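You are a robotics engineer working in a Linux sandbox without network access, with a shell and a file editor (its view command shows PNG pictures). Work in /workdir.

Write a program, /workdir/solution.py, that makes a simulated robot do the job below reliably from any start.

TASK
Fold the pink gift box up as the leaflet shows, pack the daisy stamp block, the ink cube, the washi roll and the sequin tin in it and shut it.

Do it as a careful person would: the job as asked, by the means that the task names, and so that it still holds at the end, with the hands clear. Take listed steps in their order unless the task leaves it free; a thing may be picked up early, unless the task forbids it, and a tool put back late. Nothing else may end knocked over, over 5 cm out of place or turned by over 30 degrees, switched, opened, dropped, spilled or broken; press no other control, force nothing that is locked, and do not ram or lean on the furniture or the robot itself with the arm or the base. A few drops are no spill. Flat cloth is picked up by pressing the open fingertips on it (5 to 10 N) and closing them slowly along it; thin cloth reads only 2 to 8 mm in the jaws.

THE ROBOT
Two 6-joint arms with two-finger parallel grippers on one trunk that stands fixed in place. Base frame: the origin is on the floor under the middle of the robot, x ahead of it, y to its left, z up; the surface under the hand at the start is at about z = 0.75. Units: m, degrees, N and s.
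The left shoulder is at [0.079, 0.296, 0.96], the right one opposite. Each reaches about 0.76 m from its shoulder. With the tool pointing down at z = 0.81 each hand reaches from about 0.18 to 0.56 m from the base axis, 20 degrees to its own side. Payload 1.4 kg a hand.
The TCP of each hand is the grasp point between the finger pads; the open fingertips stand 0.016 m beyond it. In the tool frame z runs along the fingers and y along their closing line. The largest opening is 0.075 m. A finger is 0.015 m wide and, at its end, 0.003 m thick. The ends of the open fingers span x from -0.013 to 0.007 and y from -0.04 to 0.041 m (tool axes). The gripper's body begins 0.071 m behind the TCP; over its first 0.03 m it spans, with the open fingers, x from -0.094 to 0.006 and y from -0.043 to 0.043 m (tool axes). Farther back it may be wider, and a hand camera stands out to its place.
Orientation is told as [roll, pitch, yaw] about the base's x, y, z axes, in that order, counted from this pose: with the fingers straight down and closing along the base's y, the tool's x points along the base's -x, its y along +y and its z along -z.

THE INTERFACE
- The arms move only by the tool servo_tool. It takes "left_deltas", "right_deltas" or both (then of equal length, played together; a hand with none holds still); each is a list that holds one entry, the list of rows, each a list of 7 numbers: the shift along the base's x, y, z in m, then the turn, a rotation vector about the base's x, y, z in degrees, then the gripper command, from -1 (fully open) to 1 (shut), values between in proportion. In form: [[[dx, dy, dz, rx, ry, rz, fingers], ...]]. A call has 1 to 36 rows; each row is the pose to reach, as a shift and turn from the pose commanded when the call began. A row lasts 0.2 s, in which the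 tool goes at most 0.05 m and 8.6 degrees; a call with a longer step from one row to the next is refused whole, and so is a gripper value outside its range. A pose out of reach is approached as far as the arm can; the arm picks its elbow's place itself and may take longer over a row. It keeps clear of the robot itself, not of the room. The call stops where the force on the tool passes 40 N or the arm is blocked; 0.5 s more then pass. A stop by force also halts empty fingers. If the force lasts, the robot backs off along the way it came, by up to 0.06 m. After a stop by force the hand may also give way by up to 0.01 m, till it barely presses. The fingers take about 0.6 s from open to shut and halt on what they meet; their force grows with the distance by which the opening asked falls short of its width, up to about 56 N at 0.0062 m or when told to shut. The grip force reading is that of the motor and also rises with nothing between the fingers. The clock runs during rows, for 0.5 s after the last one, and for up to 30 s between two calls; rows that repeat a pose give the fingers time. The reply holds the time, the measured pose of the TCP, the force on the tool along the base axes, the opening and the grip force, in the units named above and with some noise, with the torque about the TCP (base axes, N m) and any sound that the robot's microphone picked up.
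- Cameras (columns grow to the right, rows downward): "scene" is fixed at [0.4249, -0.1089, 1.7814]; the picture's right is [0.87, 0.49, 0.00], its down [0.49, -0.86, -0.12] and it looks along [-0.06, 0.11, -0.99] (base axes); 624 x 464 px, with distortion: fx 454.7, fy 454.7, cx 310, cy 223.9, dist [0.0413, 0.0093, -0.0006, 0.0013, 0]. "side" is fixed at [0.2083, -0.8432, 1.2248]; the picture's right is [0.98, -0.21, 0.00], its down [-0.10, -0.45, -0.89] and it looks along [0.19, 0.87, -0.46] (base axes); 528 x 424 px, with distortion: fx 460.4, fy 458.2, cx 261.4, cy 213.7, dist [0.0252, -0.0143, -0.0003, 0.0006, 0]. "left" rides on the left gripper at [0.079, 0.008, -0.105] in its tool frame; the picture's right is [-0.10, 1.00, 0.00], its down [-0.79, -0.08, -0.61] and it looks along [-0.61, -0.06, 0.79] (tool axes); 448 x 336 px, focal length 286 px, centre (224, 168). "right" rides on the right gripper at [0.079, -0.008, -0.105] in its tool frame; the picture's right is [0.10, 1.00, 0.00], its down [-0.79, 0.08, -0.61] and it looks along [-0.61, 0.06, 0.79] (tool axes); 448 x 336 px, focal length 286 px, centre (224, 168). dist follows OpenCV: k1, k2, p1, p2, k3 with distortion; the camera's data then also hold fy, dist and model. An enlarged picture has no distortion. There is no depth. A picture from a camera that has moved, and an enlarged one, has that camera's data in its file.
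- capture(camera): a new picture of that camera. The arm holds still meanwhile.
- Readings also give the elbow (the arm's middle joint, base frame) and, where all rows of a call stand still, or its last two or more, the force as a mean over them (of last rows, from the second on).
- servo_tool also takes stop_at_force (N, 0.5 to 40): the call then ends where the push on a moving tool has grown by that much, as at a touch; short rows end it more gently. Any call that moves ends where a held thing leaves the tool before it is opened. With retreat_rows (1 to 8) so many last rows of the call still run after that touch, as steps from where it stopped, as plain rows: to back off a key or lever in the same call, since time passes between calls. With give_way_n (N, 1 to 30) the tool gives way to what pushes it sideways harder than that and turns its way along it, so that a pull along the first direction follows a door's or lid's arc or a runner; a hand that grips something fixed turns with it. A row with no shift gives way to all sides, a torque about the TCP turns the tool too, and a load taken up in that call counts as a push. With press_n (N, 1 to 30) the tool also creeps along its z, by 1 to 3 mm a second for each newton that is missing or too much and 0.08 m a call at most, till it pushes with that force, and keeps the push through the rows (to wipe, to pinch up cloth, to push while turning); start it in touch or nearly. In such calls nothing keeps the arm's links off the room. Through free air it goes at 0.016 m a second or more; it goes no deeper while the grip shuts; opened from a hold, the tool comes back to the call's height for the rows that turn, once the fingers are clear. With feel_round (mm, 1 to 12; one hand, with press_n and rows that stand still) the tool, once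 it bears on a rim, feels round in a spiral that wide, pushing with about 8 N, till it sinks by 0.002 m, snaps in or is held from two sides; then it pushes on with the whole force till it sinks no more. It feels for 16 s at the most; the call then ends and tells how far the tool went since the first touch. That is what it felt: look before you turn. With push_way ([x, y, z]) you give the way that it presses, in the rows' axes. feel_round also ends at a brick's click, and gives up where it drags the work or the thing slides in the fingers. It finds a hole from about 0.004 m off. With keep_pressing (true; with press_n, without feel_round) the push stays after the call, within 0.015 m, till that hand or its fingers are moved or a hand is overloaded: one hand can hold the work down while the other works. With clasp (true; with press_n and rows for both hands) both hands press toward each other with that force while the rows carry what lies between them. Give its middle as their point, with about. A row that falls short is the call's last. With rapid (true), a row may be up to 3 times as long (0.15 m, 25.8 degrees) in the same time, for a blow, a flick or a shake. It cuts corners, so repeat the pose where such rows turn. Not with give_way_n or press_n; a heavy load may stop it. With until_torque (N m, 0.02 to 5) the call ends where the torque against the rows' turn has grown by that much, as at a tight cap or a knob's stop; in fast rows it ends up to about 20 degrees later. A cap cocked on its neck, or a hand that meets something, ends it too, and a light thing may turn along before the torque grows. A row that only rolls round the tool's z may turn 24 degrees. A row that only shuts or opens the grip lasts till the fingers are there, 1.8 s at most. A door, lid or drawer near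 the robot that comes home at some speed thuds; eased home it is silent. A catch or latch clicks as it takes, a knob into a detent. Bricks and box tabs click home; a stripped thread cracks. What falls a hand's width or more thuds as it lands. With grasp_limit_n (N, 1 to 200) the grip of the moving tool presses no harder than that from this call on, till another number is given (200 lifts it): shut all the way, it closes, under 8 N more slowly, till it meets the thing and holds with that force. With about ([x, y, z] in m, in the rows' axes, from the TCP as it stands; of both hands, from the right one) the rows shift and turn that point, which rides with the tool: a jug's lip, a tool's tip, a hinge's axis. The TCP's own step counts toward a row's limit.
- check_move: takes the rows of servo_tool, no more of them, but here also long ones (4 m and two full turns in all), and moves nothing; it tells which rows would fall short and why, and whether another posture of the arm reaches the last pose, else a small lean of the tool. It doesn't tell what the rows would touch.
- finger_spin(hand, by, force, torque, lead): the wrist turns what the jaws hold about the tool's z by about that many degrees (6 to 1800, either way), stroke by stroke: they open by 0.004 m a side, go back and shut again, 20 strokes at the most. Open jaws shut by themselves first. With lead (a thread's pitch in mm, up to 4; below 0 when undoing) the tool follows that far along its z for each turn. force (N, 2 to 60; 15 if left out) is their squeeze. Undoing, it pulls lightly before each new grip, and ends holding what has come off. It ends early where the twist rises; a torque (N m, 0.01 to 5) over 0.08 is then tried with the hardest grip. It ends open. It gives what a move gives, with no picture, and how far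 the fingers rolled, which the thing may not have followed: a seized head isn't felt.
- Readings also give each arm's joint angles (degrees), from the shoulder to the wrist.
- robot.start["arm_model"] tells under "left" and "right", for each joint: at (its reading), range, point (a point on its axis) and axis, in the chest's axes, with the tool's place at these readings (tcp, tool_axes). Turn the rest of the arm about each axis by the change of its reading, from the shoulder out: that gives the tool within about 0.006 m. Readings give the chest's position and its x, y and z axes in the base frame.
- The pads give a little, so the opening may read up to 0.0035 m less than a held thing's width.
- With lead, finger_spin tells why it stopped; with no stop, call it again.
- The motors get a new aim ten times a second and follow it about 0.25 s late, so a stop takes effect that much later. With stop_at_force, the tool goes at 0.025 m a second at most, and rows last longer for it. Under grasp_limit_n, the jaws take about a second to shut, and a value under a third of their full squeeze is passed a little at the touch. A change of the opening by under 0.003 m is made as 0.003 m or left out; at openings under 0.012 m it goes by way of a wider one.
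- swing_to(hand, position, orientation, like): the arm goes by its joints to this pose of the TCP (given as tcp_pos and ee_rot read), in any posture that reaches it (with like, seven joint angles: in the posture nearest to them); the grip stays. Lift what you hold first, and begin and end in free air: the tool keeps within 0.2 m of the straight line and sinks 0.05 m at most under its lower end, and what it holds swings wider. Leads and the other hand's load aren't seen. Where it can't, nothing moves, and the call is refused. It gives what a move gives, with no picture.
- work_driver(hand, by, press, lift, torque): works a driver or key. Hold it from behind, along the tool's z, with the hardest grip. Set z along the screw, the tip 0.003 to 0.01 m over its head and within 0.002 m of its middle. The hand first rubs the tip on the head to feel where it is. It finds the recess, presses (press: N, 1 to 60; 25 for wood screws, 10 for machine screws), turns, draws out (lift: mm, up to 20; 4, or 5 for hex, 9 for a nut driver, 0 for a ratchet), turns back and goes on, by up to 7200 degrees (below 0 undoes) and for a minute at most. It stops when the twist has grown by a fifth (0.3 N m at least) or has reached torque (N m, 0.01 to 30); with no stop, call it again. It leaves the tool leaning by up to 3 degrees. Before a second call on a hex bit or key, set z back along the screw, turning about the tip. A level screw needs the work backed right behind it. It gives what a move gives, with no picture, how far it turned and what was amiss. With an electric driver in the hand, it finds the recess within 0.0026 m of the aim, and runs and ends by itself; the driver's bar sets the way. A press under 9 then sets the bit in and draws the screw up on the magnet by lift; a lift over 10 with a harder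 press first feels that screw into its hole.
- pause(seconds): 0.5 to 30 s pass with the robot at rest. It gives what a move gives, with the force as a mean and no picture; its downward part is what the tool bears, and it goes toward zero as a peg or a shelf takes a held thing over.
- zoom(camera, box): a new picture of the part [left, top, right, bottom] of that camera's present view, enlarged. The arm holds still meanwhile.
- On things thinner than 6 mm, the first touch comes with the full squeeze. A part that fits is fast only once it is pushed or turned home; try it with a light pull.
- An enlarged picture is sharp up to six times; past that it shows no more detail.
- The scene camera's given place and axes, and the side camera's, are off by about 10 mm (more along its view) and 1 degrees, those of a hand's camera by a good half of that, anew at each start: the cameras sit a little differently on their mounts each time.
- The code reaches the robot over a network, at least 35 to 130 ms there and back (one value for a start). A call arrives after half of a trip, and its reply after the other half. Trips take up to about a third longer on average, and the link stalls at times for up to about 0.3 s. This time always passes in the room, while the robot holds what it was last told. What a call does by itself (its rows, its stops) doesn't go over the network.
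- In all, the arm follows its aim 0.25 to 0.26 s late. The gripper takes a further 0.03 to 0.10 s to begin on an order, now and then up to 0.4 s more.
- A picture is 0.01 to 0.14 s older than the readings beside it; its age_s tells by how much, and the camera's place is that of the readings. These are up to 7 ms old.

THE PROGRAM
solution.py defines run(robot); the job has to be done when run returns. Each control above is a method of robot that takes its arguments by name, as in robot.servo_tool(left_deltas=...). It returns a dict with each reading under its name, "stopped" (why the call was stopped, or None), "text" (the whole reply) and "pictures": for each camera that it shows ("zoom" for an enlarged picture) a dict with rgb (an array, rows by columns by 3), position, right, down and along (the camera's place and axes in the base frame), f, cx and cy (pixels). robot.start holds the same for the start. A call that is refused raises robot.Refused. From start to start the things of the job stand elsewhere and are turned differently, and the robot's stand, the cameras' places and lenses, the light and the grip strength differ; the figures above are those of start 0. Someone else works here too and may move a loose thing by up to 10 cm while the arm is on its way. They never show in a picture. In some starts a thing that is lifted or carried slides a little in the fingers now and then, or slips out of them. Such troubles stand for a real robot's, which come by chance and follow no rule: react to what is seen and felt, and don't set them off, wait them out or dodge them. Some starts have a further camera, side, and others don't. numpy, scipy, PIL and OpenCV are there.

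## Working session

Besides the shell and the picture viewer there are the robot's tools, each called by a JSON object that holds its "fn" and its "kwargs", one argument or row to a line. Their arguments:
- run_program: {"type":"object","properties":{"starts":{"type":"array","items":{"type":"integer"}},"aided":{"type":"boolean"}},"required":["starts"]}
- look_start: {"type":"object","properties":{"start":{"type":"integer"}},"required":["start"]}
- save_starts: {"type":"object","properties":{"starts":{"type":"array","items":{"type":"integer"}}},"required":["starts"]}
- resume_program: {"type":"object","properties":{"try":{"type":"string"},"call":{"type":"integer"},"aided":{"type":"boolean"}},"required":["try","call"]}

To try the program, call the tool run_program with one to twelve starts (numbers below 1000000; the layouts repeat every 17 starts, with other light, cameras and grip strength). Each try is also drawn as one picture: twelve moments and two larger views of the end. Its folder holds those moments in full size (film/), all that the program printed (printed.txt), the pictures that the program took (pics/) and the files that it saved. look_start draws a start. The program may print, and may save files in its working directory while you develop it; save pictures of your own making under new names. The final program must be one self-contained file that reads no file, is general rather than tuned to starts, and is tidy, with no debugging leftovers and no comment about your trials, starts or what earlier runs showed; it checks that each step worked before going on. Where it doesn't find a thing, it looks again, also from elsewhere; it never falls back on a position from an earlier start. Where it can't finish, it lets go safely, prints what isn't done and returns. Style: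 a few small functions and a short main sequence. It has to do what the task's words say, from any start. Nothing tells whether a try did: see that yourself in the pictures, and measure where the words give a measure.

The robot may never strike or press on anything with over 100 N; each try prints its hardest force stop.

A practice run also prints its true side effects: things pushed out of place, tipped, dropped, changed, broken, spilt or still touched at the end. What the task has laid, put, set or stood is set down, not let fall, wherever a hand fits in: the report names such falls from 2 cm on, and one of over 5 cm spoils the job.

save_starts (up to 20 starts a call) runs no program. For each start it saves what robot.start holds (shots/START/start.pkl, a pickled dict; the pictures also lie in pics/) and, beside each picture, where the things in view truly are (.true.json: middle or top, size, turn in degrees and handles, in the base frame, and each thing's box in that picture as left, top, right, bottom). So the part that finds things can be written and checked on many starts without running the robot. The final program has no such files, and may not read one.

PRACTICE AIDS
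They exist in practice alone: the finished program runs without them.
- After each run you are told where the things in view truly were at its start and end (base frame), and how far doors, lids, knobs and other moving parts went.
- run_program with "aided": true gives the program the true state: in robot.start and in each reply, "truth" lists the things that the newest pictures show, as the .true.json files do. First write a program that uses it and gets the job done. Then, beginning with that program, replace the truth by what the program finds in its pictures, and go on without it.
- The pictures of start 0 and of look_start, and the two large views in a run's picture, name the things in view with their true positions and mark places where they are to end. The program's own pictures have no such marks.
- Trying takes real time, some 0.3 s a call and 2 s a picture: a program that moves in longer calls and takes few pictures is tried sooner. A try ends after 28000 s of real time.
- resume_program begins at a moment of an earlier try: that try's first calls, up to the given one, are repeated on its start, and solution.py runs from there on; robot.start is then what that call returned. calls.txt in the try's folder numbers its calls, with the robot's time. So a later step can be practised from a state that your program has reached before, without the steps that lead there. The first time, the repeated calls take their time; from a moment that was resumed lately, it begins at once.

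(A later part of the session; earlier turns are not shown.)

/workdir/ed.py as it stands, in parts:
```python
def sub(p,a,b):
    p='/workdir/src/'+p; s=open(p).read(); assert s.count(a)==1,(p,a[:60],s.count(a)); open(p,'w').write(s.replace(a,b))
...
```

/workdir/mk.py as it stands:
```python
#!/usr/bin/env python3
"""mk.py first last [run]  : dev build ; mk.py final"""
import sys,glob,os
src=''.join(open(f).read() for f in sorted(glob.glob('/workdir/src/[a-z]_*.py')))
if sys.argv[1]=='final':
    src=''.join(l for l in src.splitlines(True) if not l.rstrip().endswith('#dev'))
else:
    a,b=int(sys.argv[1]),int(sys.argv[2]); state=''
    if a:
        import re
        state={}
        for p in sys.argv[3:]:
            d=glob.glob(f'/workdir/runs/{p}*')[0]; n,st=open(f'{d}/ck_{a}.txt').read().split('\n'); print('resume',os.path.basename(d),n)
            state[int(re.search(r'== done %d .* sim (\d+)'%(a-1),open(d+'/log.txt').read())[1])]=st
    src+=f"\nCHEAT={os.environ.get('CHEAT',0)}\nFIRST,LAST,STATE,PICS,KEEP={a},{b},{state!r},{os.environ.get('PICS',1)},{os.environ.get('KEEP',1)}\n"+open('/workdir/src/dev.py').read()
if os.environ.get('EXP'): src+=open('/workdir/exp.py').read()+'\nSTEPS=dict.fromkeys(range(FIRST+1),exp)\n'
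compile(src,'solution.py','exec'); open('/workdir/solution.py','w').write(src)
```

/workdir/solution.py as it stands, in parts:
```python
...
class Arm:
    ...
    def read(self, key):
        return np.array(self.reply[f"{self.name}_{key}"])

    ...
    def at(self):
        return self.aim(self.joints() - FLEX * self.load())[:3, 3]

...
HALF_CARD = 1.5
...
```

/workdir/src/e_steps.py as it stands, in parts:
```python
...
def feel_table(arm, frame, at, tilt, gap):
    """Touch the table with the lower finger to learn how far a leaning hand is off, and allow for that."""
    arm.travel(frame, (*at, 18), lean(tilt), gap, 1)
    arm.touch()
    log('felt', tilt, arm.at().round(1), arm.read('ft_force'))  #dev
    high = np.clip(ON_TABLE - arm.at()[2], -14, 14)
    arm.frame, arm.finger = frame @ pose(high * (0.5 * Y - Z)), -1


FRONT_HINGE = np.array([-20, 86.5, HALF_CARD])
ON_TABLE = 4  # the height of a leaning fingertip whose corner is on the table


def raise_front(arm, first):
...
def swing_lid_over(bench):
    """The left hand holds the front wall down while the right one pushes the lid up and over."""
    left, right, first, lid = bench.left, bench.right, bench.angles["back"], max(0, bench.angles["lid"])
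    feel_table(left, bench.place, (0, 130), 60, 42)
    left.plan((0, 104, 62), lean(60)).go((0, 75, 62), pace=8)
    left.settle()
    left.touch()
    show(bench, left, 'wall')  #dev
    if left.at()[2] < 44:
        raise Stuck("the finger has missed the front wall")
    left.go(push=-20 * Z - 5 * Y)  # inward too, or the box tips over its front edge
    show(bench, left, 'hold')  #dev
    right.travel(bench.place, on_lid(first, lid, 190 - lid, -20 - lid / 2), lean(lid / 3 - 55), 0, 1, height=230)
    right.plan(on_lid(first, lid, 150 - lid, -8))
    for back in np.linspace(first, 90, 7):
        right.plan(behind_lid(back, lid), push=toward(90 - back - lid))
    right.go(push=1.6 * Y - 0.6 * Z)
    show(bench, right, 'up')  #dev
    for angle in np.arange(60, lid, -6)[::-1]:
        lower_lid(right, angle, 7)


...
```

```bash
cd /workdir; python3 - <<'E'
exec(open('/workdir/ed.py').read())
sub('e_steps.py','if left.at()[2] < 44:','if left.at()[2] < 43:')
sub('e_steps.py','''FRONT_HINGE = np.array([-20, 86.5, HALF_CARD])
ON_TABLE = 4  # the height of a leaning fingertip whose corner is on the table

''','''FRONT_HINGE = np.array([-20, 86.5, HALF_CARD])

''')
sub('e_steps.py','''    high = np.clip(ON_TABLE - arm.at()[2], -14, 14)
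''','''    high = np.clip(4 - arm.at()[2], -14, 14)  # a fingertip's corner bears when its middle is 4 mm up
''')
E
./mk.py final; cp solution.py solution_final_v4.py; cp -r src src_final_v4
grep -nE "truth|#dev|open\(|CHEAT|log\(|show\(|traceback|closing" solution.py; awk 'length>120' solution.py; wc -l solution.py; python3 -m pyflakes solution.py 2>&1 | head; diff solution_final_v3.py solution.py
```

```text
765:    logs = np.log(cv2.GaussianBlur(np.float32(view.rgb), (0, 0), 0.8) + 8)
804:    shade = np.log(from_above(view, np.float32(view.rgb[..., 1]), 0) + 10)[:, abs(GRID[0, :, 1] - y) < 350]
1575 solution.py
python3.13: No module named pyflakes
858c858
<         inspect(bench, bench.right, name, bench.middle(name or "base"), height)
---
>         inspect(bench, bench.right, name, bench.middle(name or "base") * (X + Y), height)
1166a1167,1174
> def feel_table(arm, frame, at, tilt, gap):
>     """Touch the table with the lower finger to learn how far a leaning hand is off, and allow for that."""
>     arm.travel(frame, (*at, 18), lean(tilt), gap, 1)
>     arm.touch()
>     high = np.clip(4 - arm.at()[2], -14, 14)  # a fingertip's corner bears when its middle is 4 mm up
>     arm.frame, arm.finger = frame @ pose(high * (0.5 * Y - Z)), -1
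> 
> 
1176,1177c1184,1186
<     start, before = under(first) if first > 10 else FRONT_HINGE + (0, 78, 6), 0 * Z
<     arm.travel(arm.other.frame, start + 31 * Y, lean(41), 0, -1)
---
>     start, before = FRONT_HINGE + (0, 78, 6), 0 * Z
>     feel_table(arm, arm.other.frame, start[:2] + (0, 33), 41, 0)
>     arm.go(start + 31 * Y, lean(41))
1183a1193
>     arm.frame = arm.other.frame
1265c1275
<     until(bench, locked, attempt, "the front wall did not lock", 4, "front")
---
>     until(bench, locked, attempt, "the front wall did not lock", 6, "front")
1311,1314c1321,1322
< def cargo(bench):
<     """The places on the box's floor that something covers."""
<     bench.let_go()
<     view = bench.look()
---
> def not_card(bench, view):
>     """The places between the box's walls where a view from above shows something else than card."""
1318a1327,1331
> def cargo(bench):
>     bench.let_go()
>     return not_card(bench, bench.look())
> 
> 
1485c1498,1499
<     left.travel(bench.place, (0, 82, 62), lean(60), 42, -1)
---
>     feel_table(left, bench.place, (0, 130), 60, 42)
>     left.plan((0, 104, 62), lean(60)).go((0, 75, 62), pace=8)
1488,1490c1502,1504
<     left.go(push=-20 * Z - 4 * Y)  # inward too, or the box tips over its front edge
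<     if left.at()[2] < 44:
<         raise Stuck("the finger has slipped off the front wall")
---
>     if left.at()[2] < 43:
>         raise Stuck("the finger has missed the front wall")
>     left.go(push=-20 * Z - 5 * Y)  # inward too, or the box tips over its front edge
1520c1534
<     def attempt():
---
>     def close():
1529a1544,1547
> 
>     def attempt():
>         with suppress(Stuck):
>             close()
1531a1550,1553
>     def shut():
>         """The lid is down, and nothing shows but its print."""
>         return down() > 176 and len(not_card(bench, bench.scene_view(bench.card()))) * CELL ** 2 < 2500
> 
1533c1555
<     until(bench, lambda: down() > 176, attempt, "the lid does not stay shut", 4, "lid")
---
>     until(bench, shut, attempt, "the lid does not stay shut", 5, "lid")
```

{"fn": "run_program", "kwargs": {
  "starts": [174,175,176,177,178,179,180,181,182,183,184,185]
}}

```text
start 174: the program ran to its end; ended at 1468 s after 633 calls; force stops 0; side effects: none; picture: runs/139_start174/film.png
truly, at the start (base frame, m): pink gift box middle [0.431, -0.19, 0.751], turned 141.0 degrees; daisy stamp block middle [0.361, 0.151, 0.768], turned 20.0 degrees; pink gift box inside top [0.43, -0.191, 0.753], turned 141.0 degrees; ink cube middle [0.438, 0.173, 0.768], turned 10.0 degrees; washi roll middle [0.386, 0.065, 0.768], turned -164.0 degrees; sequin tin middle [0.463, 0.087, 0.767], turned 26.0 degrees; pink gift box right side middle [0.338, -0.113, 0.751], turned to 0.0 degrees (shut 90.0, open 0.0); pink gift box right back ear middle [0.268, -0.198, 0.751], turned to 0.0 degrees (shut 90.0, open 0.0); order board middle [0.412, 0.119, 0.754], turned 16.0 degrees; pink gift box right front ear middle [0.41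, -0.026, 0.751], turned to -0.0 degrees (shut 90.0, open 0.0); pink gift box back wall middle [0.361, -0.275, 0.751], turned to -0.0 degrees (shut 90.0, open 0.0); pink gift box right lid wing middle [0.207, -0.289, 0.751], turned to 0.0 degrees (shut 90.0, open 0.0); pink gift box front wall middle [0.502, -0.104, 0.751], turned to -0.0 degrees (shut 90.0, open 0.0); pink gift box wall top middle [0.519, -0.083, 0.751], turned to -0.0 degrees (shut 90.0, open 0.0); pink gift box lid middle [0.294, -0.357, 0.751], turned to -0.0 degrees (shut 90.0, open 0.0); pink gift box inner wall middle [0.536, -0.062, 0.751], turned to -0.0 degrees (shut 90.0, open 0.0)
truly, at the end (base frame, m): pink gift box middle [0.39, -0.152, 0.751], turned 180.0 degrees; daisy stamp block middle [0.35, -0.188, 0.763], turned 1.0 degrees; pink gift box inside top [0.39, -0.153, 0.753], turned 180.0 degrees; ink cube middle [0.431, -0.181, 0.763], turned -90.0 degrees; washi roll middle [0.352, -0.125, 0.763], turned 158.0 degrees; sequin tin middle [0.431, -0.123, 0.762], turned -7.0 degrees; pink gift box right back ear middle [0.32, -0.235, 0.776], turned to 89.4 degrees (shut 90.0, open 0.0); pink gift box back wall middle [0.39, -0.239, 0.776], turned to 87.5 degrees (shut 90.0, open 0.0); pink gift box left back ear middle [0.46, -0.235, 0.775], turned to 89.4 degrees (shut 90.0, open 0.0); pink gift box right lid wing middle [0.299, -0.156, 0.777], turned to 92.4 degrees (shut 90.0, open 0.0)
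truly, parts that move: pink gift box right side turns from 90 (shut) to 0 (open) degrees: 0 at the start, 0 to 144.1 on the way, 89.8 at the end; pink gift box right back ear turns from 90 (shut) to 0 (open) degrees: 0 at the start, -22.5 to 154.2 on the way, 89.4 at the end; pink gift box right front ear turns from 90 (shut) to 0 (open) degrees: -0 at the start, -22.5 to 153.5 on the way, 89.6 at the end; pink gift box back wall turns from 90 (shut) to 0 (open) degrees: -0 at the start, -0.5 to 90.5 on the way, 87.5 at the end; pink gift box right lid wing turns from 90 (shut) to 0 (open) degrees: 0 at the start, 0 to 154.9 on the way, 92.4 at the end; pink gift box front wall turns from 90 (shut) to 0 (open) degrees: -0 at the start, -0.1 to 90.7 on the way, 89.4 at the end; pink gift box wall top turns from 90 (shut) to 0 (open) degrees: -0 at the start, -0 to 98.5 on the way, 94.8 at the end; pink gift box lid turns from 90 (shut) to 0 (open) degrees: -0 at the start, -0.6 to 94.8 on the way, 94.8 at the end
The box is folded, packed and shut.

start 175: the program ran to its end; ended at 1622 s after 677 calls; force stops 0; side effects: none; picture: runs/139_start175/film.png
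truly, at the start (base frame, m): pink gift box middle [0.486, -0.206, 0.751], turned 171.0 degrees; daisy stamp block middle [0.509, 0.186, 0.768], turned 39.0 degrees; pink gift box inside top [0.486, -0.208, 0.753], turned 171.0 degrees; ink cube middle [0.574, 0.232, 0.768], turned 29.0 degrees; washi roll middle [0.561, 0.113, 0.768], turned -145.0 degrees; sequin tin middle [0.626, 0.159, 0.767], turned 45.0 degrees; pink gift box right front ear middle [0.384, -0.077, 0.751], turned to -0.0 degrees (shut 90.0, open 0.0); pink gift box right side middle [0.367, -0.188, 0.751], turned to 0.0 degrees (shut 90.0, open 0.0); pink gift box right back ear middle [0.351, -0.297, 0.751], turned to 0.0 degrees (shut 90.0, open 0.0); pink gift box front wall middle [0.503, -0.097, 0.751], turned to -0.0 degrees (shut 90.0, open 0.0); pink gift box wall top middle [0.507, -0.07, 0.751], turned to -0.0 degrees (shut 90.0, open 0.0); pink gift box inner wall middle [0.511, -0.043, 0.751], turned to 0.0 degrees (shut 90.0, open 0.0); pink gift box back wall middle [0.47, -0.316, 0.751], turned to -0.0 degrees (shut 90.0, open 0.0); pink gift box right lid wing middle [0.344, -0.407, 0.751], turned to 0.0 degrees (shut 90.0, open 0.0); pink gift box left front ear middle [0.622, -0.113, 0.751], turned to -0.0 degrees (shut 90.0, open 0.0)
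truly, at the end (base frame, m): pink gift box middle [0.392, -0.144, 0.751], turned -178.0 degrees; daisy stamp block middle [0.352, -0.177, 0.763], turned 1.0 degrees; pink gift box inside top [0.392, -0.146, 0.753], turned -178.0 degrees; ink cube middle [0.432, -0.171, 0.763], turned -58.0 degrees; washi roll middle [0.352, -0.117, 0.763], turned 156.0 degrees; sequin tin middle [0.431, -0.118, 0.762], turned -10.0 degrees; pink gift box right back ear middle [0.325, -0.229, 0.776], turned to 89.4 degrees (shut 90.0, open 0.0); pink gift box back wall middle [0.395, -0.232, 0.776], turned to 87.3 degrees (shut 90.0, open 0.0); pink gift box left back ear middle [0.464, -0.225, 0.776], turned to 89.4 degrees (shut 90.0, open 0.0); pink gift box right lid wing middle [0.302, -0.151, 0.781], turned to 94.9 degrees (shut 90.0, open 0.0); pink gift box right side middle [0.296, -0.147, 0.776], turned to 89.8 degrees (shut 90.0, open 0.0); pink gift box lid middle [0.392, -0.151, 0.8], turned to 92.3 degrees (shut 90.0, open 0.0)
truly, parts that move: pink gift box right front ear turns from 90 (shut) to 0 (open) degrees: -0 at the start, -27.3 to 148.1 on the way, 89.6 at the end; pink gift box right side turns from 90 (shut) to 0 (open) degrees: 0 at the start, 0 to 145.9 on the way, 89.8 at the end; pink gift box right back ear turns from 90 (shut) to 0 (open) degrees: 0 at the start, -27.3 to 152.1 on the way, 89.4 at the end; pink gift box front wall turns from 90 (shut) to 0 (open) degrees: -0 at the start, -0.1 to 90.7 on the way, 89.4 at the end; pink gift box wall top turns from 90 (shut) to 0 (open) degrees: -0 at the start, -0 to 98.6 on the way, 94.6 at the end; pink gift box inner wall turns from 90 (shut) to 0 (open) degrees: 0 at the start, 0 to 109.3 on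 the way, 84.5 at the end; pink gift box back wall turns from 90 (shut) to 0 (open) degrees: -0 at the start, -0.4 to 90.5 on the way, 87.3 at the end; pink gift box right lid wing turns from 90 (shut) to 0 (open) degrees: 0 at the start, 0 to 159.1 on the way, 94.9 at the end
The box is folded, packed and shut.

start 176: the program ran to its end; ended at 1597 s after 701 calls; force stops 0; side effects: none; picture: runs/139_start176/film.png
truly, at the start (base frame, m): pink gift box middle [0.411, -0.119, 0.751], turned -171.0 degrees; daisy stamp block middle [0.35, 0.221, 0.768], turned 65.0 degrees; pink gift box inside top [0.411, -0.12, 0.753], turned -171.0 degrees; ink cube middle [0.389, 0.291, 0.768], turned 55.0 degrees; washi roll middle [0.428, 0.177, 0.768], turned -119.0 degrees; sequin tin middle [0.467, 0.247, 0.767], turned 71.0 degrees; pink gift box right front ear middle [0.274, -0.027, 0.751], turned to -0.0 degrees (shut 90.0, open 0.0); pink gift box right side middle [0.292, -0.138, 0.751], turned to 0.0 degrees (shut 90.0, open 0.0); pink gift box front wall middle [0.394, -0.009, 0.751], turned to -0.0 degrees (shut 90.0, open 0.0); pink gift box wall top middle [0.389, 0.018, 0.751], turned to -0.0 degrees (shut 90.0, open 0.0); pink gift box inner wall middle [0.385, 0.044, 0.751], turned to 0.0 degrees (shut 90.0, open 0.0); pink gift box right back ear middle [0.309, -0.246, 0.751], turned to 0.0 degrees (shut 90.0, open 0.0); pink gift box back wall middle [0.428, -0.228, 0.751], turned to -0.0 degrees (shut 90.0, open 0.0); pink gift box left front ear middle [0.512, 0.011, 0.751], turned to -0.0 degrees (shut 90.0, open 0.0); pink gift box left side middle [0.53, -0.1, 0.751], turned to 0.0 degrees (shut 90.0, open 0.0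); pink gift box right lid wing middle [0.336, -0.353, 0.751], turned to 0.0 degrees (shut 90.0, open 0.0)
truly, at the end (base frame, m): pink gift box middle [0.387, -0.133, 0.751], turned -179.0 degrees; daisy stamp block middle [0.349, -0.165, 0.763], turned 1.0 degrees; pink gift box inside top [0.387, -0.135, 0.753], turned -179.0 degrees; ink cube middle [0.429, -0.164, 0.763], turned 32.0 degrees; washi roll middle [0.348, -0.105, 0.763], turned -177.0 degrees; sequin tin middle [0.426, -0.106, 0.762], turned 17.0 degrees; pink gift box right back ear middle [0.319, -0.218, 0.776], turned to 89.4 degrees (shut 90.0, open 0.0); pink gift box back wall middle [0.389, -0.221, 0.776], turned to 87.5 degrees (shut 90.0, open 0.0); order board middle [0.409, 0.234, 0.754], turned 61.0 degrees; pink gift box left back ear middle [0.458, -0.215, 0.776], turned to 89.4 degrees (shut 90.0, open 0.0); pink gift box right lid wing middle [0.296, -0.14, 0.778], turned to 94.6 degrees (shut 90.0, open 0.0)
truly, parts that move: pink gift box right front ear turns from 90 (shut) to 0 (open) degrees: -0 at the start, -27.6 to 148.5 on the way, 89.6 at the end; pink gift box right side turns from 90 (shut) to 0 (open) degrees: 0 at the start, 0 to 146 on the way, 89.6 at the end; pink gift box front wall turns from 90 (shut) to 0 (open) degrees: -0 at the start, -0.1 to 90.9 on the way, 89.4 at the end; pink gift box wall top turns from 90 (shut) to 0 (open) degrees: -0 at the start, -0 to 98.3 on the way, 91.6 at the end; pink gift box inner wall turns from 90 (shut) to 0 (open) degrees: 0 at the start, -0.2 to 110.3 on the way, 87.6 at the end; pink gift box right back ear turns from 90 (shut) to 0 (open) degrees: 0 at the start, -27.6 to 149.1 on the way, 89.4 at the end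; pink gift box back wall turns from 90 (shut) to 0 (open) degrees: -0 at the start, -0.2 to 90.5 on the way, 87.5 at the end; pink gift box left front ear turns from 90 (shut) to 0 (open) degrees: -0 at the start, -11.8 to 150.5 on the way, 89.6 at the end
The box is folded, packed and shut.

start 177: the program ran to its end; ended at 1499 s after 657 calls; force stops 0; side effects: none; picture: runs/139_start177/film.png
truly, at the start (base frame, m): pink gift box middle [0.435, -0.115, 0.751], turned 172.0 degrees; daisy stamp block middle [0.45, 0.257, 0.768], turned -80.0 degrees; pink gift box inside top [0.435, -0.117, 0.753], turned 172.0 degrees; ink cube middle [0.459, 0.177, 0.768], turned -90.0 degrees; washi roll middle [0.36, 0.247, 0.768], turned 96.0 degrees; sequin tin middle [0.369, 0.167, 0.767], turned -74.0 degrees; pink gift box right side middle [0.315, -0.098, 0.751], turned to 0.0 degrees (shut 90.0, open 0.0); order board middle [0.409, 0.212, 0.754], turned -84.0 degrees; pink gift box right front ear middle [0.332, 0.013, 0.751], turned to -0.0 degrees (shut 90.0, open 0.0); pink gift box right back ear middle [0.3, -0.207, 0.751], turned to 0.0 degrees (shut 90.0, open 0.0); pink gift box front wall middle [0.451, -0.006, 0.751], turned to -0.0 degrees (shut 90.0, open 0.0); pink gift box wall top middle [0.455, 0.021, 0.751], turned to -0.0 degrees (shut 90.0, open 0.0); pink gift box inner wall middle [0.459, 0.048, 0.751], turned to 0.0 degrees (shut 90.0, open 0.0); pink gift box back wall middle [0.419, -0.225, 0.751], turned to -0.0 degrees (shut 90.0, open 0.0); pink gift box right lid wing middle [0.293, -0.316, 0.751], turned to 0.0 degrees (shut 90.0, open 0.0); pink gift box left side middle [0.554, -0.133, 0.751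], turned to 0.0 degrees (shut 90.0, open 0.0)
truly, at the end (base frame, m): pink gift box middle [0.382, -0.144, 0.751], turned 180.0 degrees; daisy stamp block middle [0.341, -0.175, 0.763], turned 180.0 degrees; pink gift box inside top [0.382, -0.145, 0.753], turned 180.0 degrees; ink cube middle [0.423, -0.173, 0.763], turned -151.0 degrees; washi roll middle [0.343, -0.116, 0.763], turned 26.0 degrees; sequin tin middle [0.421, -0.118, 0.762], turned -120.0 degrees; pink gift box right back ear middle [0.312, -0.227, 0.776], turned to 89.4 degrees (shut 90.0, open 0.0); pink gift box back wall middle [0.382, -0.231, 0.776], turned to 87.5 degrees (shut 90.0, open 0.0); order board middle [0.41, 0.209, 0.754], turned -84.0 degrees; pink gift box left back ear middle [0.452, -0.228, 0.776], turned to 89.4 degrees (shut 90.0, open 0.0)
truly, parts that move: pink gift box right side turns from 90 (shut) to 0 (open) degrees: 0 at the start, 0 to 146.4 on the way, 89.6 at the end; pink gift box right front ear turns from 90 (shut) to 0 (open) degrees: -0 at the start, -27.9 to 150.3 on the way, 89.6 at the end; pink gift box right back ear turns from 90 (shut) to 0 (open) degrees: 0 at the start, -27.9 to 151.4 on the way, 89.4 at the end; pink gift box front wall turns from 90 (shut) to 0 (open) degrees: -0 at the start, -0.1 to 90.6 on the way, 89.4 at the end; pink gift box wall top turns from 90 (shut) to 0 (open) degrees: -0 at the start, -0 to 98.2 on the way, 92.1 at the end; pink gift box inner wall turns from 90 (shut) to 0 (open) degrees: 0 at the start, 0 to 107.6 on the way, 87.1 at the end; pink gift box back wall turns from 90 (shut) to 0 (open) degrees: -0 at the start, -0.6 to 90.5 on the way, 87.5 at the end; pink gift box right lid wing turns from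 90 (shut) to 0 (open) degrees: 0 at the start, 0 to 158.1 on the way, 94.3 at the end
The box is folded, packed and shut.

start 178: the program ran to its end; ended at 1847 s after 799 calls; force stops 0; side effects: none; picture: runs/139_start178/film.png
truly, at the start (base frame, m): pink gift box middle [0.367, -0.228, 0.751], turned 179.0 degrees; daisy stamp block middle [0.442, 0.105, 0.768], turned -127.0 degrees; pink gift box inside top [0.367, -0.23, 0.753], turned 179.0 degrees; ink cube middle [0.39, 0.044, 0.768], turned -137.0 degrees; washi roll middle [0.374, 0.164, 0.768], turned 49.0 degrees; sequin tin middle [0.322, 0.103, 0.767], turned -121.0 degrees; pink gift box right front ear middle [0.249, -0.113, 0.751], turned to -0.0 degrees (shut 90.0, open 0.0); pink gift box right side middle [0.247, -0.225, 0.751], turned to 0.0 degrees (shut 90.0, open 0.0); pink gift box front wall middle [0.37, -0.117, 0.751], turned to -0.0 degrees (shut 90.0, open 0.0); pink gift box wall top middle [0.37, -0.09, 0.751], turned to -0.0 degrees (shut 90.0, open 0.0); pink gift box inner wall middle [0.371, -0.063, 0.751], turned to 0.0 degrees (shut 90.0, open 0.0); pink gift box right back ear middle [0.245, -0.336, 0.751], turned to 0.0 degrees (shut 90.0, open 0.0); pink gift box back wall middle [0.365, -0.339, 0.751], turned to -0.0 degrees (shut 90.0, open 0.0); pink gift box left front ear middle [0.49, -0.118, 0.751], turned to -0.0 degrees (shut 90.0, open 0.0); pink gift box left side middle [0.488, -0.231, 0.751], turned to 0.0 degrees (shut 90.0, open 0.0); pink gift box left back ear middle [0.485, -0.341, 0.751], turned to 0.0 degrees (shut 90.0, open 0.0)
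truly, at the end (base frame, m): pink gift box middle [0.386, -0.151, 0.751], turned -176.0 degrees; daisy stamp block middle [0.349, -0.184, 0.763], turned -161.0 degrees; pink gift box inside top [0.386, -0.153, 0.753], turned -176.0 degrees; ink cube middle [0.43, -0.174, 0.763], turned -161.0 degrees; washi roll middle [0.346, -0.122, 0.763], turned -8.0 degrees; sequin tin middle [0.424, -0.115, 0.762], turned -152.0 degrees; pink gift box right back ear middle [0.322, -0.239, 0.776], turned to 89.4 degrees (shut 90.0, open 0.0); pink gift box back wall middle [0.392, -0.239, 0.776], turned to 87.5 degrees (shut 90.0, open 0.0); pink gift box left back ear middle [0.461, -0.23, 0.776], turned to 89.4 degrees (shut 90.0, open 0.0); pink gift box right lid wing middle [0.296, -0.162, 0.778], turned to 94.1 degrees (shut 90.0, open 0.0); pink gift box right side middle [0.289, -0.158, 0.776], turned to 89.6 degrees (shut 90.0, open 0.0); pink gift box lid middle [0.386, -0.158, 0.796], turned to 94.8 degrees (shut 90.0, open 0.0); gift box leaflet middle [0.625, -0.327, 0.883], turned -88.0 degrees
truly, parts that move: pink gift box right front ear turns from 90 (shut) to 0 (open) degrees: -0 at the start, -22.1 to 151.5 on the way, 89.6 at the end; pink gift box right side turns from 90 (shut) to 0 (open) degrees: 0 at the start, 0 to 144 on the way, 89.6 at the end; pink gift box front wall turns from 90 (shut) to 0 (open) degrees: -0 at the start, -0.1 to 90.8 on the way, 89.4 at the end; pink gift box wall top turns from 90 (shut) to 0 (open) degrees: -0 at the start, -0 to 98.3 on the way, 93.4 at the end; pink gift box inner wall turns from 90 (shut) to 0 (open) degrees: 0 at the start, -0.5 to 109.6 on the way, 85.7 at the end; pink gift box right back ear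 turns from 90 (shut) to 0 (open) degrees: 0 at the start, -22.1 to 155.2 on the way, 89.4 at the end; pink gift box back wall turns from 90 (shut) to 0 (open) degrees: -0 at the start, -0.5 to 90.6 on the way, 87.5 at the end; pink gift box left front ear turns from 90 (shut) to 0 (open) degrees: -0 at the start, -18.4 to 148.9 on the way, 89.6 at the end
The box is folded, packed and shut.

start 179: the program ran to its end; ended at 1571 s after 667 calls; force stops 0; side effects: none; picture: runs/139_start179/film.png
truly, at the start (base frame, m): pink gift box middle [0.398, -0.153, 0.751], turned -177.0 degrees; daisy stamp block middle [0.499, 0.195, 0.768], turned -88.0 degrees; pink gift box inside top [0.398, -0.155, 0.753], turned -177.0 degrees; ink cube middle [0.497, 0.115, 0.768], turned -98.0 degrees; washi roll middle [0.409, 0.197, 0.768], turned 88.0 degrees; sequin tin middle [0.407, 0.117, 0.767], turned -82.0 degrees; pink gift box right side middle [0.278, -0.16, 0.751], turned to 0.0 degrees (shut 90.0, open 0.0); pink gift box right front ear middle [0.272, -0.048, 0.751], turned to -0.0 degrees (shut 90.0, open 0.0); pink gift box front wall middle [0.392, -0.043, 0.751], turned to -0.0 degrees (shut 90.0, open 0.0); order board middle [0.453, 0.156, 0.754], turned -92.0 degrees; pink gift box wall top middle [0.391, -0.015, 0.751], turned to -0.0 degrees (shut 90.0, open 0.0); pink gift box inner wall middle [0.389, 0.011, 0.751], turned to 0.0 degrees (shut 90.0, open 0.0); pink gift box right back ear middle [0.284, -0.27, 0.751], turned to 0.0 degrees (shut 90.0, open 0.0); pink gift box back wall middle [0.404, -0.264, 0.751], turned to -0.0 degrees (shut 90.0, open 0.0); pink gift box left side middle [0.519, -0.147, 0.751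], turned to 0.0 degrees (shut 90.0, open 0.0); pink gift box left front ear middle [0.513, -0.035, 0.751], turned to -0.0 degrees (shut 90.0, open 0.0)
truly, at the end (base frame, m): pink gift box middle [0.39, -0.146, 0.751], turned -179.0 degrees; daisy stamp block middle [0.352, -0.177, 0.763], turned -163.0 degrees; pink gift box inside top [0.39, -0.148, 0.753], turned -179.0 degrees; ink cube middle [0.44, -0.19, 0.763], turned -178.0 degrees; washi roll middle [0.35, -0.111, 0.763], turned 24.0 degrees; sequin tin middle [0.429, -0.114, 0.762], turned -121.0 degrees; pink gift box right back ear middle [0.322, -0.231, 0.776], turned to 89.4 degrees (shut 90.0, open 0.0); pink gift box back wall middle [0.392, -0.233, 0.776], turned to 87.5 degrees (shut 90.0, open 0.0); pink gift box left back ear middle [0.462, -0.228, 0.776], turned to 89.4 degrees (shut 90.0, open 0.0); pink gift box right lid wing middle [0.299, -0.153, 0.777], turned to 93.1 degrees (shut 90.0, open 0.0); pink gift box right side middle [0.293, -0.148, 0.776], turned to 89.6 degrees (shut 90.0, open 0.0); pink gift box lid middle [0.39, -0.153, 0.796], turned to 94.8 degrees (shut 90.0, open 0.0)
truly, parts that move: pink gift box right side turns from 90 (shut) to 0 (open) degrees: 0 at the start, 0 to 144.7 on the way, 89.6 at the end; pink gift box right front ear turns from 90 (shut) to 0 (open) degrees: -0 at the start, -24.1 to 150.5 on the way, 89.6 at the end; pink gift box front wall turns from 90 (shut) to 0 (open) degrees: -0 at the start, -0.1 to 90.8 on the way, 89.4 at the end; pink gift box wall top turns from 90 (shut) to 0 (open) degrees: -0 at the start, -0 to 98.3 on the way, 93.1 at the end; pink gift box inner wall turns from 90 (shut) to 0 (open) degrees: 0 at the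 start, -0.8 to 109.3 on the way, 86.1 at the end; pink gift box right back ear turns from 90 (shut) to 0 (open) degrees: 0 at the start, -24.1 to 147.9 on the way, 89.4 at the end; pink gift box back wall turns from 90 (shut) to 0 (open) degrees: -0 at the start, -0.1 to 90.5 on the way, 87.5 at the end; pink gift box left side turns from 90 (shut) to 0 (open) degrees: 0 at the start, 0 to 143.6 on the way, 89.5 at the end
The box is folded, packed and shut.

start 180: the program ran to its end; ended at 1915 s after 806 calls; force stops 1, the hardest at 40 N; side effects: none; picture: runs/139_start180/film.png
truly, at the start (base frame, m): pink gift box middle [0.477, -0.131, 0.751], turned 176.0 degrees; daisy stamp block middle [0.346, 0.181, 0.768], turned 109.0 degrees; pink gift box inside top [0.477, -0.133, 0.753], turned 176.0 degrees; ink cube middle [0.326, 0.258, 0.768], turned 99.0 degrees; washi roll middle [0.433, 0.203, 0.768], turned -75.0 degrees; sequin tin middle [0.413, 0.281, 0.767], turned 115.0 degrees; pink gift box right side middle [0.357, -0.123, 0.751], turned to 0.0 degrees (shut 90.0, open 0.0); order board middle [0.38, 0.231, 0.754], turned 105.0 degrees; pink gift box right front ear middle [0.365, -0.011, 0.751], turned to -0.0 degrees (shut 90.0, open 0.0); pink gift box right back ear middle [0.349, -0.233, 0.751], turned to 0.0 degrees (shut 90.0, open 0.0); pink gift box front wall middle [0.485, -0.021, 0.751], turned to -0.0 degrees (shut 90.0, open 0.0); pink gift box wall top middle [0.487, 0.007, 0.751], turned to -0.0 degrees (shut 90.0, open 0.0); pink gift box inner wall middle [0.489, 0.034, 0.751], turned to 0.0 degrees (shut 90.0, open 0.0); pink gift box back wall middle [0.469, -0.242, 0.751], turned to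 -0.0 degrees (shut 90.0, open 0.0); pink gift box right lid wing middle [0.351, -0.342, 0.751], turned to 0.0 degrees (shut 90.0, open 0.0); pink gift box left side middle [0.597, -0.14, 0.751], turned to 0.0 degrees (shut 90.0, open 0.0)
truly, at the end (base frame, m): pink gift box middle [0.35, 0.101, 0.751], turned -167.0 degrees; daisy stamp block middle [0.323, 0.056, 0.763], turned 98.0 degrees; pink gift box inside top [0.35, 0.099, 0.753], turned -167.0 degrees; ink cube middle [0.402, 0.075, 0.763], turned 29.0 degrees; washi roll middle [0.308, 0.113, 0.763], turned -127.0 degrees; sequin tin middle [0.388, 0.13, 0.762], turned 49.0 degrees; order board middle [0.374, 0.28, 0.754], turned 103.0 degrees; pink gift box wall top middle [0.324, 0.214, 0.793], turned to 49.2 degrees (shut 90.0, open 0.0); pink gift box inner wall middle [0.329, 0.191, 0.803], turned to 61.4 degrees (shut 90.0, open 0.0); pink gift box front wall middle [0.327, 0.2, 0.77], turned to 51.4 degrees (shut 90.0, open 0.0); pink gift box right front ear middle [0.264, 0.168, 0.777], turned to 87.5 degrees (shut 90.0, open 0.0); pink gift box left front ear middle [0.4, 0.198, 0.779], turned to 88.3 degrees (shut 90.0, open 0.0)
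truly, parts that move: pink gift box right side turns from 90 (shut) to 0 (open) degrees: 0 at the start, 0 to 144.1 on the way, 86.3 at the end; pink gift box right front ear turns from 90 (shut) to 0 (open) degrees: -0 at the start, -22.5 to 148.4 on the way, 87.5 at the end; pink gift box right back ear turns from 90 (shut) to 0 (open) degrees: 0 at the start, -22.5 to 152.5 on the way, 90.9 at the end; pink gift box front wall turns from 90 (shut) to 0 (open) degrees: -0 at the start, -0.1 to 90.8 on the way, 51.4 at the end; pink gift box wall top turns from 90 (shut) to 0 (open) degrees: -0 at the start, -0 to 98.4 on the way, 49.2 at the end; pink gift box inner wall turns from 90 (shut) to 0 (open) degrees: 0 at the start, -1.2 to 109.1 on the way, 61.4 at the end; pink gift box back wall turns from 90 (shut) to 0 (open) degrees: -0 at the start, -0.4 to 90.5 on the way, 64.6 at the end; pink gift box right lid wing turns from 90 (shut) to 0 (open) degrees: 0 at the start, 0 to 152.9 on the way, 84.2 at the end
Stopped: the lid does not stay shut. Not done: shutting the lid.

start 181: the program ran to its end; ended at 1935 s after 821 calls; force stops 0; side effects: none; picture: runs/139_start181/film.png
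truly, at the start (base frame, m): pink gift box middle [0.488, -0.3, 0.751], turned 168.0 degrees; daisy stamp block middle [0.515, 0.005, 0.768], turned 150.0 degrees; pink gift box inside top [0.488, -0.302, 0.753], turned 168.0 degrees; ink cube middle [0.449, 0.05, 0.768], turned 140.0 degrees; washi roll middle [0.565, 0.08, 0.768], turned -34.0 degrees; sequin tin middle [0.499, 0.125, 0.767], turned 156.0 degrees; pink gift box right side middle [0.37, -0.276, 0.751], turned to 0.0 degrees (shut 90.0, open 0.0); pink gift box right front ear middle [0.392, -0.165, 0.751], turned to -0.0 degrees (shut 90.0, open 0.0); pink gift box right back ear middle [0.348, -0.384, 0.751], turned to 0.0 degrees (shut 90.0, open 0.0); pink gift box front wall middle [0.51, -0.191, 0.751], turned to -0.0 degrees (shut 90.0, open 0.0); pink gift box wall top middle [0.516, -0.165, 0.751], turned to -0.0 degrees (shut 90.0, open 0.0); pink gift box back wall middle [0.466, -0.408, 0.751], turned to -0.0 degrees (shut 90.0, open 0.0); pink gift box inner wall middle [0.521, -0.138, 0.751], turned to 0.0 degrees (shut 90.0, open 0.0); pink gift box right lid wing middle [0.335, -0.493, 0.751], turned to 0.0 degrees (shut 90.0, open 0.0); pink gift box lid middle [0.444, -0.512, 0.751], turned to 0.0 degrees (shut 90.0, open 0.0); pink gift box left side middle [0.606, -0.324, 0.751], turned to 0.0 degrees (shut 90.0, open 0.0)
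truly, at the end (base frame, m): pink gift box middle [0.403, -0.155, 0.751], turned -179.0 degrees; daisy stamp block middle [0.364, -0.193, 0.763], turned 90.0 degrees; pink gift box inside top [0.403, -0.157, 0.753], turned -179.0 degrees; ink cube middle [0.445, -0.185, 0.763], turned 122.0 degrees; washi roll middle [0.365, -0.128, 0.763], turned -94.0 degrees; sequin tin middle [0.444, -0.132, 0.762], turned 111.0 degrees; pink gift box right back ear middle [0.335, -0.239, 0.776], turned to 89.4 degrees (shut 90.0, open 0.0); pink gift box back wall middle [0.405, -0.243, 0.776], turned to 87.5 degrees (shut 90.0, open 0.0); pink gift box right lid wing middle [0.312, -0.161, 0.777], turned to 92.7 degrees (shut 90.0, open 0.0); pink gift box left back ear middle [0.474, -0.237, 0.776], turned to 89.4 degrees (shut 90.0, open 0.0); pink gift box right side middle [0.307, -0.156, 0.776], turned to 89.6 degrees (shut 90.0, open 0.0); pink gift box lid middle [0.403, -0.162, 0.796], turned to 94.8 degrees (shut 90.0, open 0.0)
truly, parts that move: pink gift box right side turns from 90 (shut) to 0 (open) degrees: 0 at the start, 0 to 143.8 on the way, 89.6 at the end; pink gift box right front ear turns from 90 (shut) to 0 (open) degrees: -0 at the start, -21.8 to 149.8 on the way, 89.6 at the end; pink gift box right back ear turns from 90 (shut) to 0 (open) degrees: 0 at the start, -21.7 to 155.3 on the way, 89.4 at the end; pink gift box front wall turns from 90 (shut) to 0 (open) degrees: -0 at the start, -0.1 to 90.8 on the way, 89.4 at the end; pink gift box wall top turns from 90 (shut) to 0 (open) degrees: -0 at the start, -0 to 98.5 on the way, 92.2 at the end; pink gift box back wall turns from 90 (shut) to 0 (open) degrees: -0 at the start, -0.6 to 90.6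 on the way, 87.5 at the end; pink gift box inner wall turns from 90 (shut) to 0 (open) degrees: 0 at the start, -0.8 to 109.2 on the way, 86.9 at the end; pink gift box right lid wing turns from 90 (shut) to 0 (open) degrees: 0 at the start, 0 to 155.4 on the way, 92.7 at the end
The box is folded, packed and shut.

start 182: the program ran to its end; ended at 1780 s after 745 calls; force stops 1, the hardest at 40 N; side effects: none; picture: runs/139_start182/film.png
truly, at the start (base frame, m): pink gift box middle [0.429, -0.187, 0.751], turned -170.0 degrees; daisy stamp block middle [0.428, 0.106, 0.768], turned 84.0 degrees; pink gift box inside top [0.429, -0.189, 0.753], turned -170.0 degrees; ink cube middle [0.442, 0.184, 0.768], turned 74.0 degrees; washi roll middle [0.517, 0.09, 0.768], turned -100.0 degrees; sequin tin middle [0.531, 0.169, 0.767], turned 90.0 degrees; pink gift box right front ear middle [0.291, -0.097, 0.751], turned to -0.0 degrees (shut 90.0, open 0.0); pink gift box right side middle [0.31, -0.208, 0.751], turned to 0.0 degrees (shut 90.0, open 0.0); pink gift box front wall middle [0.41, -0.078, 0.751], turned to -0.0 degrees (shut 90.0, open 0.0); pink gift box wall top middle [0.405, -0.051, 0.751], turned to -0.0 degrees (shut 90.0, open 0.0); pink gift box inner wall middle [0.401, -0.025, 0.751], turned to 0.0 degrees (shut 90.0, open 0.0); pink gift box right back ear middle [0.329, -0.316, 0.751], turned to 0.0 degrees (shut 90.0, open 0.0); pink gift box left front ear middle [0.528, -0.056, 0.751], turned to -0.0 degrees (shut 90.0, open 0.0); pink gift box back wall middle [0.448, -0.296, 0.751], turned to -0.0 degrees (shut 90.0, open 0.0); pink gift box left side middle [0.548, -0.166, 0.751], turned to 0.0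 degrees (shut 90.0, open 0.0); order board middle [0.48, 0.137, 0.754], turned 80.0 degrees
truly, at the end (base frame, m): pink gift box middle [0.389, -0.146, 0.751], turned -180.0 degrees; daisy stamp block middle [0.348, -0.18, 0.763], turned 31.0 degrees; pink gift box inside top [0.389, -0.148, 0.753], turned -180.0 degrees; ink cube middle [0.444, -0.198, 0.763], turned 17.0 degrees; washi roll middle [0.35, -0.117, 0.763], turned -160.0 degrees; sequin tin middle [0.43, -0.123, 0.762], turned 19.0 degrees; pink gift box right back ear middle [0.32, -0.23, 0.776], turned to 89.4 degrees (shut 90.0, open 0.0); pink gift box back wall middle [0.39, -0.234, 0.776], turned to 87.5 degrees (shut 90.0, open 0.0); pink gift box left back ear middle [0.459, -0.229, 0.776], turned to 89.4 degrees (shut 90.0, open 0.0); pink gift box right lid wing middle [0.298, -0.151, 0.779], turned to 93.2 degrees (shut 90.0, open 0.0); pink gift box right side middle [0.293, -0.146, 0.776], turned to 89.6 degrees (shut 90.0, open 0.0); pink gift box lid middle [0.389, -0.153, 0.798], turned to 93.7 degrees (shut 90.0, open 0.0)
truly, parts that move: pink gift box right front ear turns from 90 (shut) to 0 (open) degrees: -0 at the start, -20 to 151.7 on the way, 89.6 at the end; pink gift box right side turns from 90 (shut) to 0 (open) degrees: 0 at the start, 0 to 143.2 on the way, 89.6 at the end; pink gift box front wall turns from 90 (shut) to 0 (open) degrees: -0 at the start, -0.1 to 91.5 on the way, 89.4 at the end; pink gift box wall top turns from 90 (shut) to 0 (open) degrees: -0 at the start, -0 to 94.8 on the way, 89.6 at the end; pink gift box inner wall turns from 90 (shut) to 0 (open) degrees: 0 at the start, -1.1 to 111.2 on the way, 89.5 at the end; pink gift box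 right back ear turns from 90 (shut) to 0 (open) degrees: 0 at the start, -20 to 153.9 on the way, 89.4 at the end; pink gift box left front ear turns from 90 (shut) to 0 (open) degrees: -0 at the start, -9 to 150.2 on the way, 89.6 at the end; pink gift box back wall turns from 90 (shut) to 0 (open) degrees: -0 at the start, -0.3 to 90.5 on the way, 87.5 at the end
The box is folded, packed and shut.

start 183: the program ran to its end; ended at 1569 s after 683 calls; force stops 0; side effects: none; picture: runs/139_start183/film.png
truly, at the start (base frame, m): pink gift box middle [0.449, -0.085, 0.751], turned 168.0 degrees; daisy stamp block middle [0.365, 0.349, 0.768], turned -26.0 degrees; pink gift box inside top [0.448, -0.086, 0.753], turned 168.0 degrees; ink cube middle [0.434, 0.309, 0.768], turned -36.0 degrees; washi roll middle [0.32, 0.272, 0.768], turned 150.0 degrees; sequin tin middle [0.389, 0.231, 0.767], turned -20.0 degrees; order board middle [0.377, 0.29, 0.754], turned -30.0 degrees; pink gift box right side middle [0.331, -0.059, 0.751], turned to 0.0 degrees (shut 90.0, open 0.0); pink gift box right front ear middle [0.355, 0.05, 0.751], turned to -0.0 degrees (shut 90.0, open 0.0); pink gift box right back ear middle [0.308, -0.167, 0.751], turned to 0.0 degrees (shut 90.0, open 0.0); pink gift box front wall middle [0.472, 0.023, 0.751], turned to -0.0 degrees (shut 90.0, open 0.0); pink gift box wall top middle [0.478, 0.05, 0.751], turned to -0.0 degrees (shut 90.0, open 0.0); pink gift box inner wall middle [0.484, 0.077, 0.751], turned to -0.0 degrees (shut 90.0, open 0.0); pink gift box back wall middle [0.425, -0.193, 0.751], turned to -0.0 degrees (shut 90.0, open 0.0); pink gift box right lid wing middle [0.294, -0.276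, 0.751], turned to 0.0 degrees (shut 90.0, open 0.0); pink gift box lid middle [0.403, -0.296, 0.751], turned to 0.0 degrees (shut 90.0, open 0.0)
truly, at the end (base frame, m): pink gift box middle [0.383, -0.13, 0.751], turned -179.0 degrees; daisy stamp block middle [0.346, -0.164, 0.763], turned -179.0 degrees; pink gift box inside top [0.383, -0.132, 0.753], turned -179.0 degrees; ink cube middle [0.423, -0.158, 0.763], turned -58.0 degrees; washi roll middle [0.343, -0.104, 0.763], turned 77.0 degrees; sequin tin middle [0.423, -0.099, 0.762], turned -75.0 degrees; order board middle [0.377, 0.29, 0.754], turned -30.0 degrees; pink gift box right back ear middle [0.316, -0.215, 0.776], turned to 89.4 degrees (shut 90.0, open 0.0); pink gift box back wall middle [0.386, -0.218, 0.776], turned to 87.5 degrees (shut 90.0, open 0.0); pink gift box left back ear middle [0.455, -0.212, 0.776], turned to 89.4 degrees (shut 90.0, open 0.0)
truly, parts that move: pink gift box right side turns from 90 (shut) to 0 (open) degrees: 0 at the start, 0 to 144.2 on the way, 89.6 at the end; pink gift box right front ear turns from 90 (shut) to 0 (open) degrees: -0 at the start, -22.8 to 145.6 on the way, 89.6 at the end; pink gift box right back ear turns from 90 (shut) to 0 (open) degrees: 0 at the start, -22.7 to 153.4 on the way, 89.4 at the end; pink gift box front wall turns from 90 (shut) to 0 (open) degrees: -0 at the start, -0.1 to 90.8 on the way, 89.4 at the end; pink gift box wall top turns from 90 (shut) to 0 (open) degrees: -0 at the start, -0 to 98.3 on the way, 92.8 at the end; pink gift box inner wall turns from 90 (shut) to 0 (open) degrees: -0 at the start, -0 to 108.4 on the way, 86.3 at the end; pink gift box back wall turns from 90 (shut) to 0 (open) degrees: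 -0 at the start, -0.4 to 90.5 on the way, 87.5 at the end; pink gift box right lid wing turns from 90 (shut) to 0 (open) degrees: 0 at the start, 0 to 157.6 on the way, 94 at the end
The box is folded, packed and shut.

start 184: the program ran to its end; ended at 1568 s after 658 calls; force stops 0; side effects: none; picture: runs/139_start184/film.png
truly, at the start (base frame, m): pink gift box middle [0.51, -0.159, 0.751], turned 166.0 degrees; daisy stamp block middle [0.635, 0.144, 0.768], turned -128.0 degrees; pink gift box inside top [0.509, -0.16, 0.753], turned 166.0 degrees; ink cube middle [0.581, 0.085, 0.768], turned -138.0 degrees; washi roll middle [0.568, 0.205, 0.768], turned 48.0 degrees; sequin tin middle [0.514, 0.145, 0.767], turned -122.0 degrees; pink gift box right side middle [0.393, -0.129, 0.751], turned to 0.0 degrees (shut 90.0, open 0.0); pink gift box right front ear middle [0.421, -0.02, 0.751], turned to -0.0 degrees (shut 90.0, open 0.0); pink gift box right back ear middle [0.366, -0.236, 0.751], turned to 0.0 degrees (shut 90.0, open 0.0); pink gift box front wall middle [0.537, -0.051, 0.751], turned to -0.0 degrees (shut 90.0, open 0.0); pink gift box back wall middle [0.483, -0.266, 0.751], turned to -0.0 degrees (shut 90.0, open 0.0); pink gift box right lid wing middle [0.349, -0.344, 0.751], turned to 0.0 degrees (shut 90.0, open 0.0); pink gift box wall top middle [0.544, -0.025, 0.751], turned to -0.0 degrees (shut 90.0, open 0.0); pink gift box inner wall middle [0.55, 0.001, 0.751], turned to 0.0 degrees (shut 90.0, open 0.0); pink gift box lid middle [0.457, -0.368, 0.751], turned to 0.0 degrees (shut 90.0, open 0.0); pink gift box left side middle [0.627, -0.188, 0.751], turned to 0.0 degrees (shut 90.0, open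 0.0)
truly, at the end (base frame, m): pink gift box middle [0.397, -0.138, 0.751], turned -179.0 degrees; daisy stamp block middle [0.356, -0.174, 0.763], turned -179.0 degrees; pink gift box inside top [0.397, -0.14, 0.753], turned -179.0 degrees; ink cube middle [0.436, -0.163, 0.763], turned -149.0 degrees; washi roll middle [0.355, -0.108, 0.763], turned -21.0 degrees; sequin tin middle [0.435, -0.108, 0.762], turned 179.0 degrees; pink gift box right back ear middle [0.329, -0.223, 0.776], turned to 89.4 degrees (shut 90.0, open 0.0); pink gift box back wall middle [0.399, -0.226, 0.776], turned to 87.5 degrees (shut 90.0, open 0.0); pink gift box left back ear middle [0.468, -0.22, 0.775], turned to 89.4 degrees (shut 90.0, open 0.0); pink gift box right lid wing middle [0.306, -0.145, 0.779], turned to 92.9 degrees (shut 90.0, open 0.0); pink gift box right side middle [0.3, -0.141, 0.776], turned to 89.7 degrees (shut 90.0, open 0.0)
truly, parts that move: pink gift box right side turns from 90 (shut) to 0 (open) degrees: 0 at the start, 0 to 144.1 on the way, 89.7 at the end; pink gift box right front ear turns from 90 (shut) to 0 (open) degrees: -0 at the start, -22.4 to 148.7 on the way, 89.6 at the end; pink gift box right back ear turns from 90 (shut) to 0 (open) degrees: 0 at the start, -22.3 to 155.5 on the way, 89.4 at the end; pink gift box front wall turns from 90 (shut) to 0 (open) degrees: -0 at the start, -0.1 to 90.8 on the way, 89.4 at the end; pink gift box back wall turns from 90 (shut) to 0 (open) degrees: -0 at the start, -0.7 to 90.6 on the way, 87.5 at the end; pink gift box right lid wing turns from 90 (shut) to 0 (open) degrees: 0 at the start, 0 to 155.8 on the way, 92.9 at the end; pink gift box wall top turns from 90 (shut) to 0 (open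) degrees: -0 at the start, -0 to 98.5 on the way, 94.4 at the end; pink gift box inner wall turns from 90 (shut) to 0 (open) degrees: 0 at the start, 0 to 109 on the way, 84.8 at the end
The box is folded, packed and shut.

start 185: the program ran to its end; ended at 1765 s after 743 calls; force stops 1, the hardest at 40 N; side effects: none; picture: runs/139_start185/film.png
truly, at the start (base frame, m): pink gift box middle [0.419, -0.158, 0.751], turned 166.0 degrees; daisy stamp block middle [0.421, 0.173, 0.768], turned -105.0 degrees; pink gift box inside top [0.419, -0.16, 0.753], turned 166.0 degrees; ink cube middle [0.396, 0.097, 0.768], turned -115.0 degrees; washi roll middle [0.336, 0.201, 0.768], turned 71.0 degrees; sequin tin middle [0.311, 0.125, 0.767], turned -99.0 degrees; pink gift box right side middle [0.302, -0.129, 0.751], turned to 0.0 degrees (shut 90.0, open 0.0); pink gift box right front ear middle [0.33, -0.019, 0.751], turned to -0.0 degrees (shut 90.0, open 0.0); pink gift box front wall middle [0.446, -0.05, 0.751], turned to -0.0 degrees (shut 90.0, open 0.0); pink gift box right back ear middle [0.276, -0.235, 0.751], turned to 0.0 degrees (shut 90.0, open 0.0); pink gift box wall top middle [0.453, -0.024, 0.751], turned to -0.0 degrees (shut 90.0, open 0.0); order board middle [0.366, 0.149, 0.754], turned -109.0 degrees; pink gift box inner wall middle [0.46, 0.002, 0.751], turned to 0.0 degrees (shut 90.0, open 0.0); pink gift box back wall middle [0.392, -0.265, 0.751], turned to -0.0 degrees (shut 90.0, open 0.0); pink gift box left side middle [0.536, -0.187, 0.751], turned to 0.0 degrees (shut 90.0, open 0.0); pink gift box left front ear middle [0.564, -0.078, 0.751], turned to -0.0 degrees (shut 90.0, open 0.0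)
truly, at the end (base frame, m): pink gift box middle [0.381, -0.143, 0.751], turned -180.0 degrees; daisy stamp block middle [0.343, -0.176, 0.763], turned -179.0 degrees; pink gift box inside top [0.381, -0.145, 0.753], turned -180.0 degrees; ink cube middle [0.423, -0.17, 0.763], turned -165.0 degrees; washi roll middle [0.341, -0.114, 0.763], turned 12.0 degrees; sequin tin middle [0.421, -0.119, 0.762], turned -122.0 degrees; pink gift box right back ear middle [0.312, -0.227, 0.776], turned to 89.4 degrees (shut 90.0, open 0.0); pink gift box back wall middle [0.382, -0.231, 0.776], turned to 87.6 degrees (shut 90.0, open 0.0); pink gift box left back ear middle [0.451, -0.226, 0.776], turned to 89.4 degrees (shut 90.0, open 0.0); pink gift box right lid wing middle [0.291, -0.149, 0.778], turned to 95.1 degrees (shut 90.0, open 0.0); pink gift box right side middle [0.284, -0.144, 0.776], turned to 89.6 degrees (shut 90.0, open 0.0)
truly, parts that move: pink gift box right side turns from 90 (shut) to 0 (open) degrees: 0 at the start, 0 to 140.2 on the way, 89.6 at the end; pink gift box right front ear turns from 90 (shut) to 0 (open) degrees: -0 at the start, -11.8 to 148.8 on the way, 89.6 at the end; pink gift box front wall turns from 90 (shut) to 0 (open) degrees: -0 at the start, -0.1 to 91.3 on the way, 89.4 at the end; pink gift box right back ear turns from 90 (shut) to 0 (open) degrees: 0 at the start, -11.8 to 150.1 on the way, 89.4 at the end; pink gift box wall top turns from 90 (shut) to 0 (open) degrees: -0 at the start, -0 to 97.2 on the way, 93.5 at the end; pink gift box inner wall turns from 90 (shut) to 0 (open) degrees: 0 at the start, -1.4 to 109.2 on the way, 85.6 at the end; pink gift box back wall turns from 90 (shut) to 0 (open) degrees: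 -0 at the start, -0.6 to 90.5 on the way, 87.6 at the end; pink gift box left side turns from 90 (shut) to 0 (open) degrees: 0 at the start, 0 to 140.3 on the way, 89.6 at the end
The box is folded, packed and shut.
```

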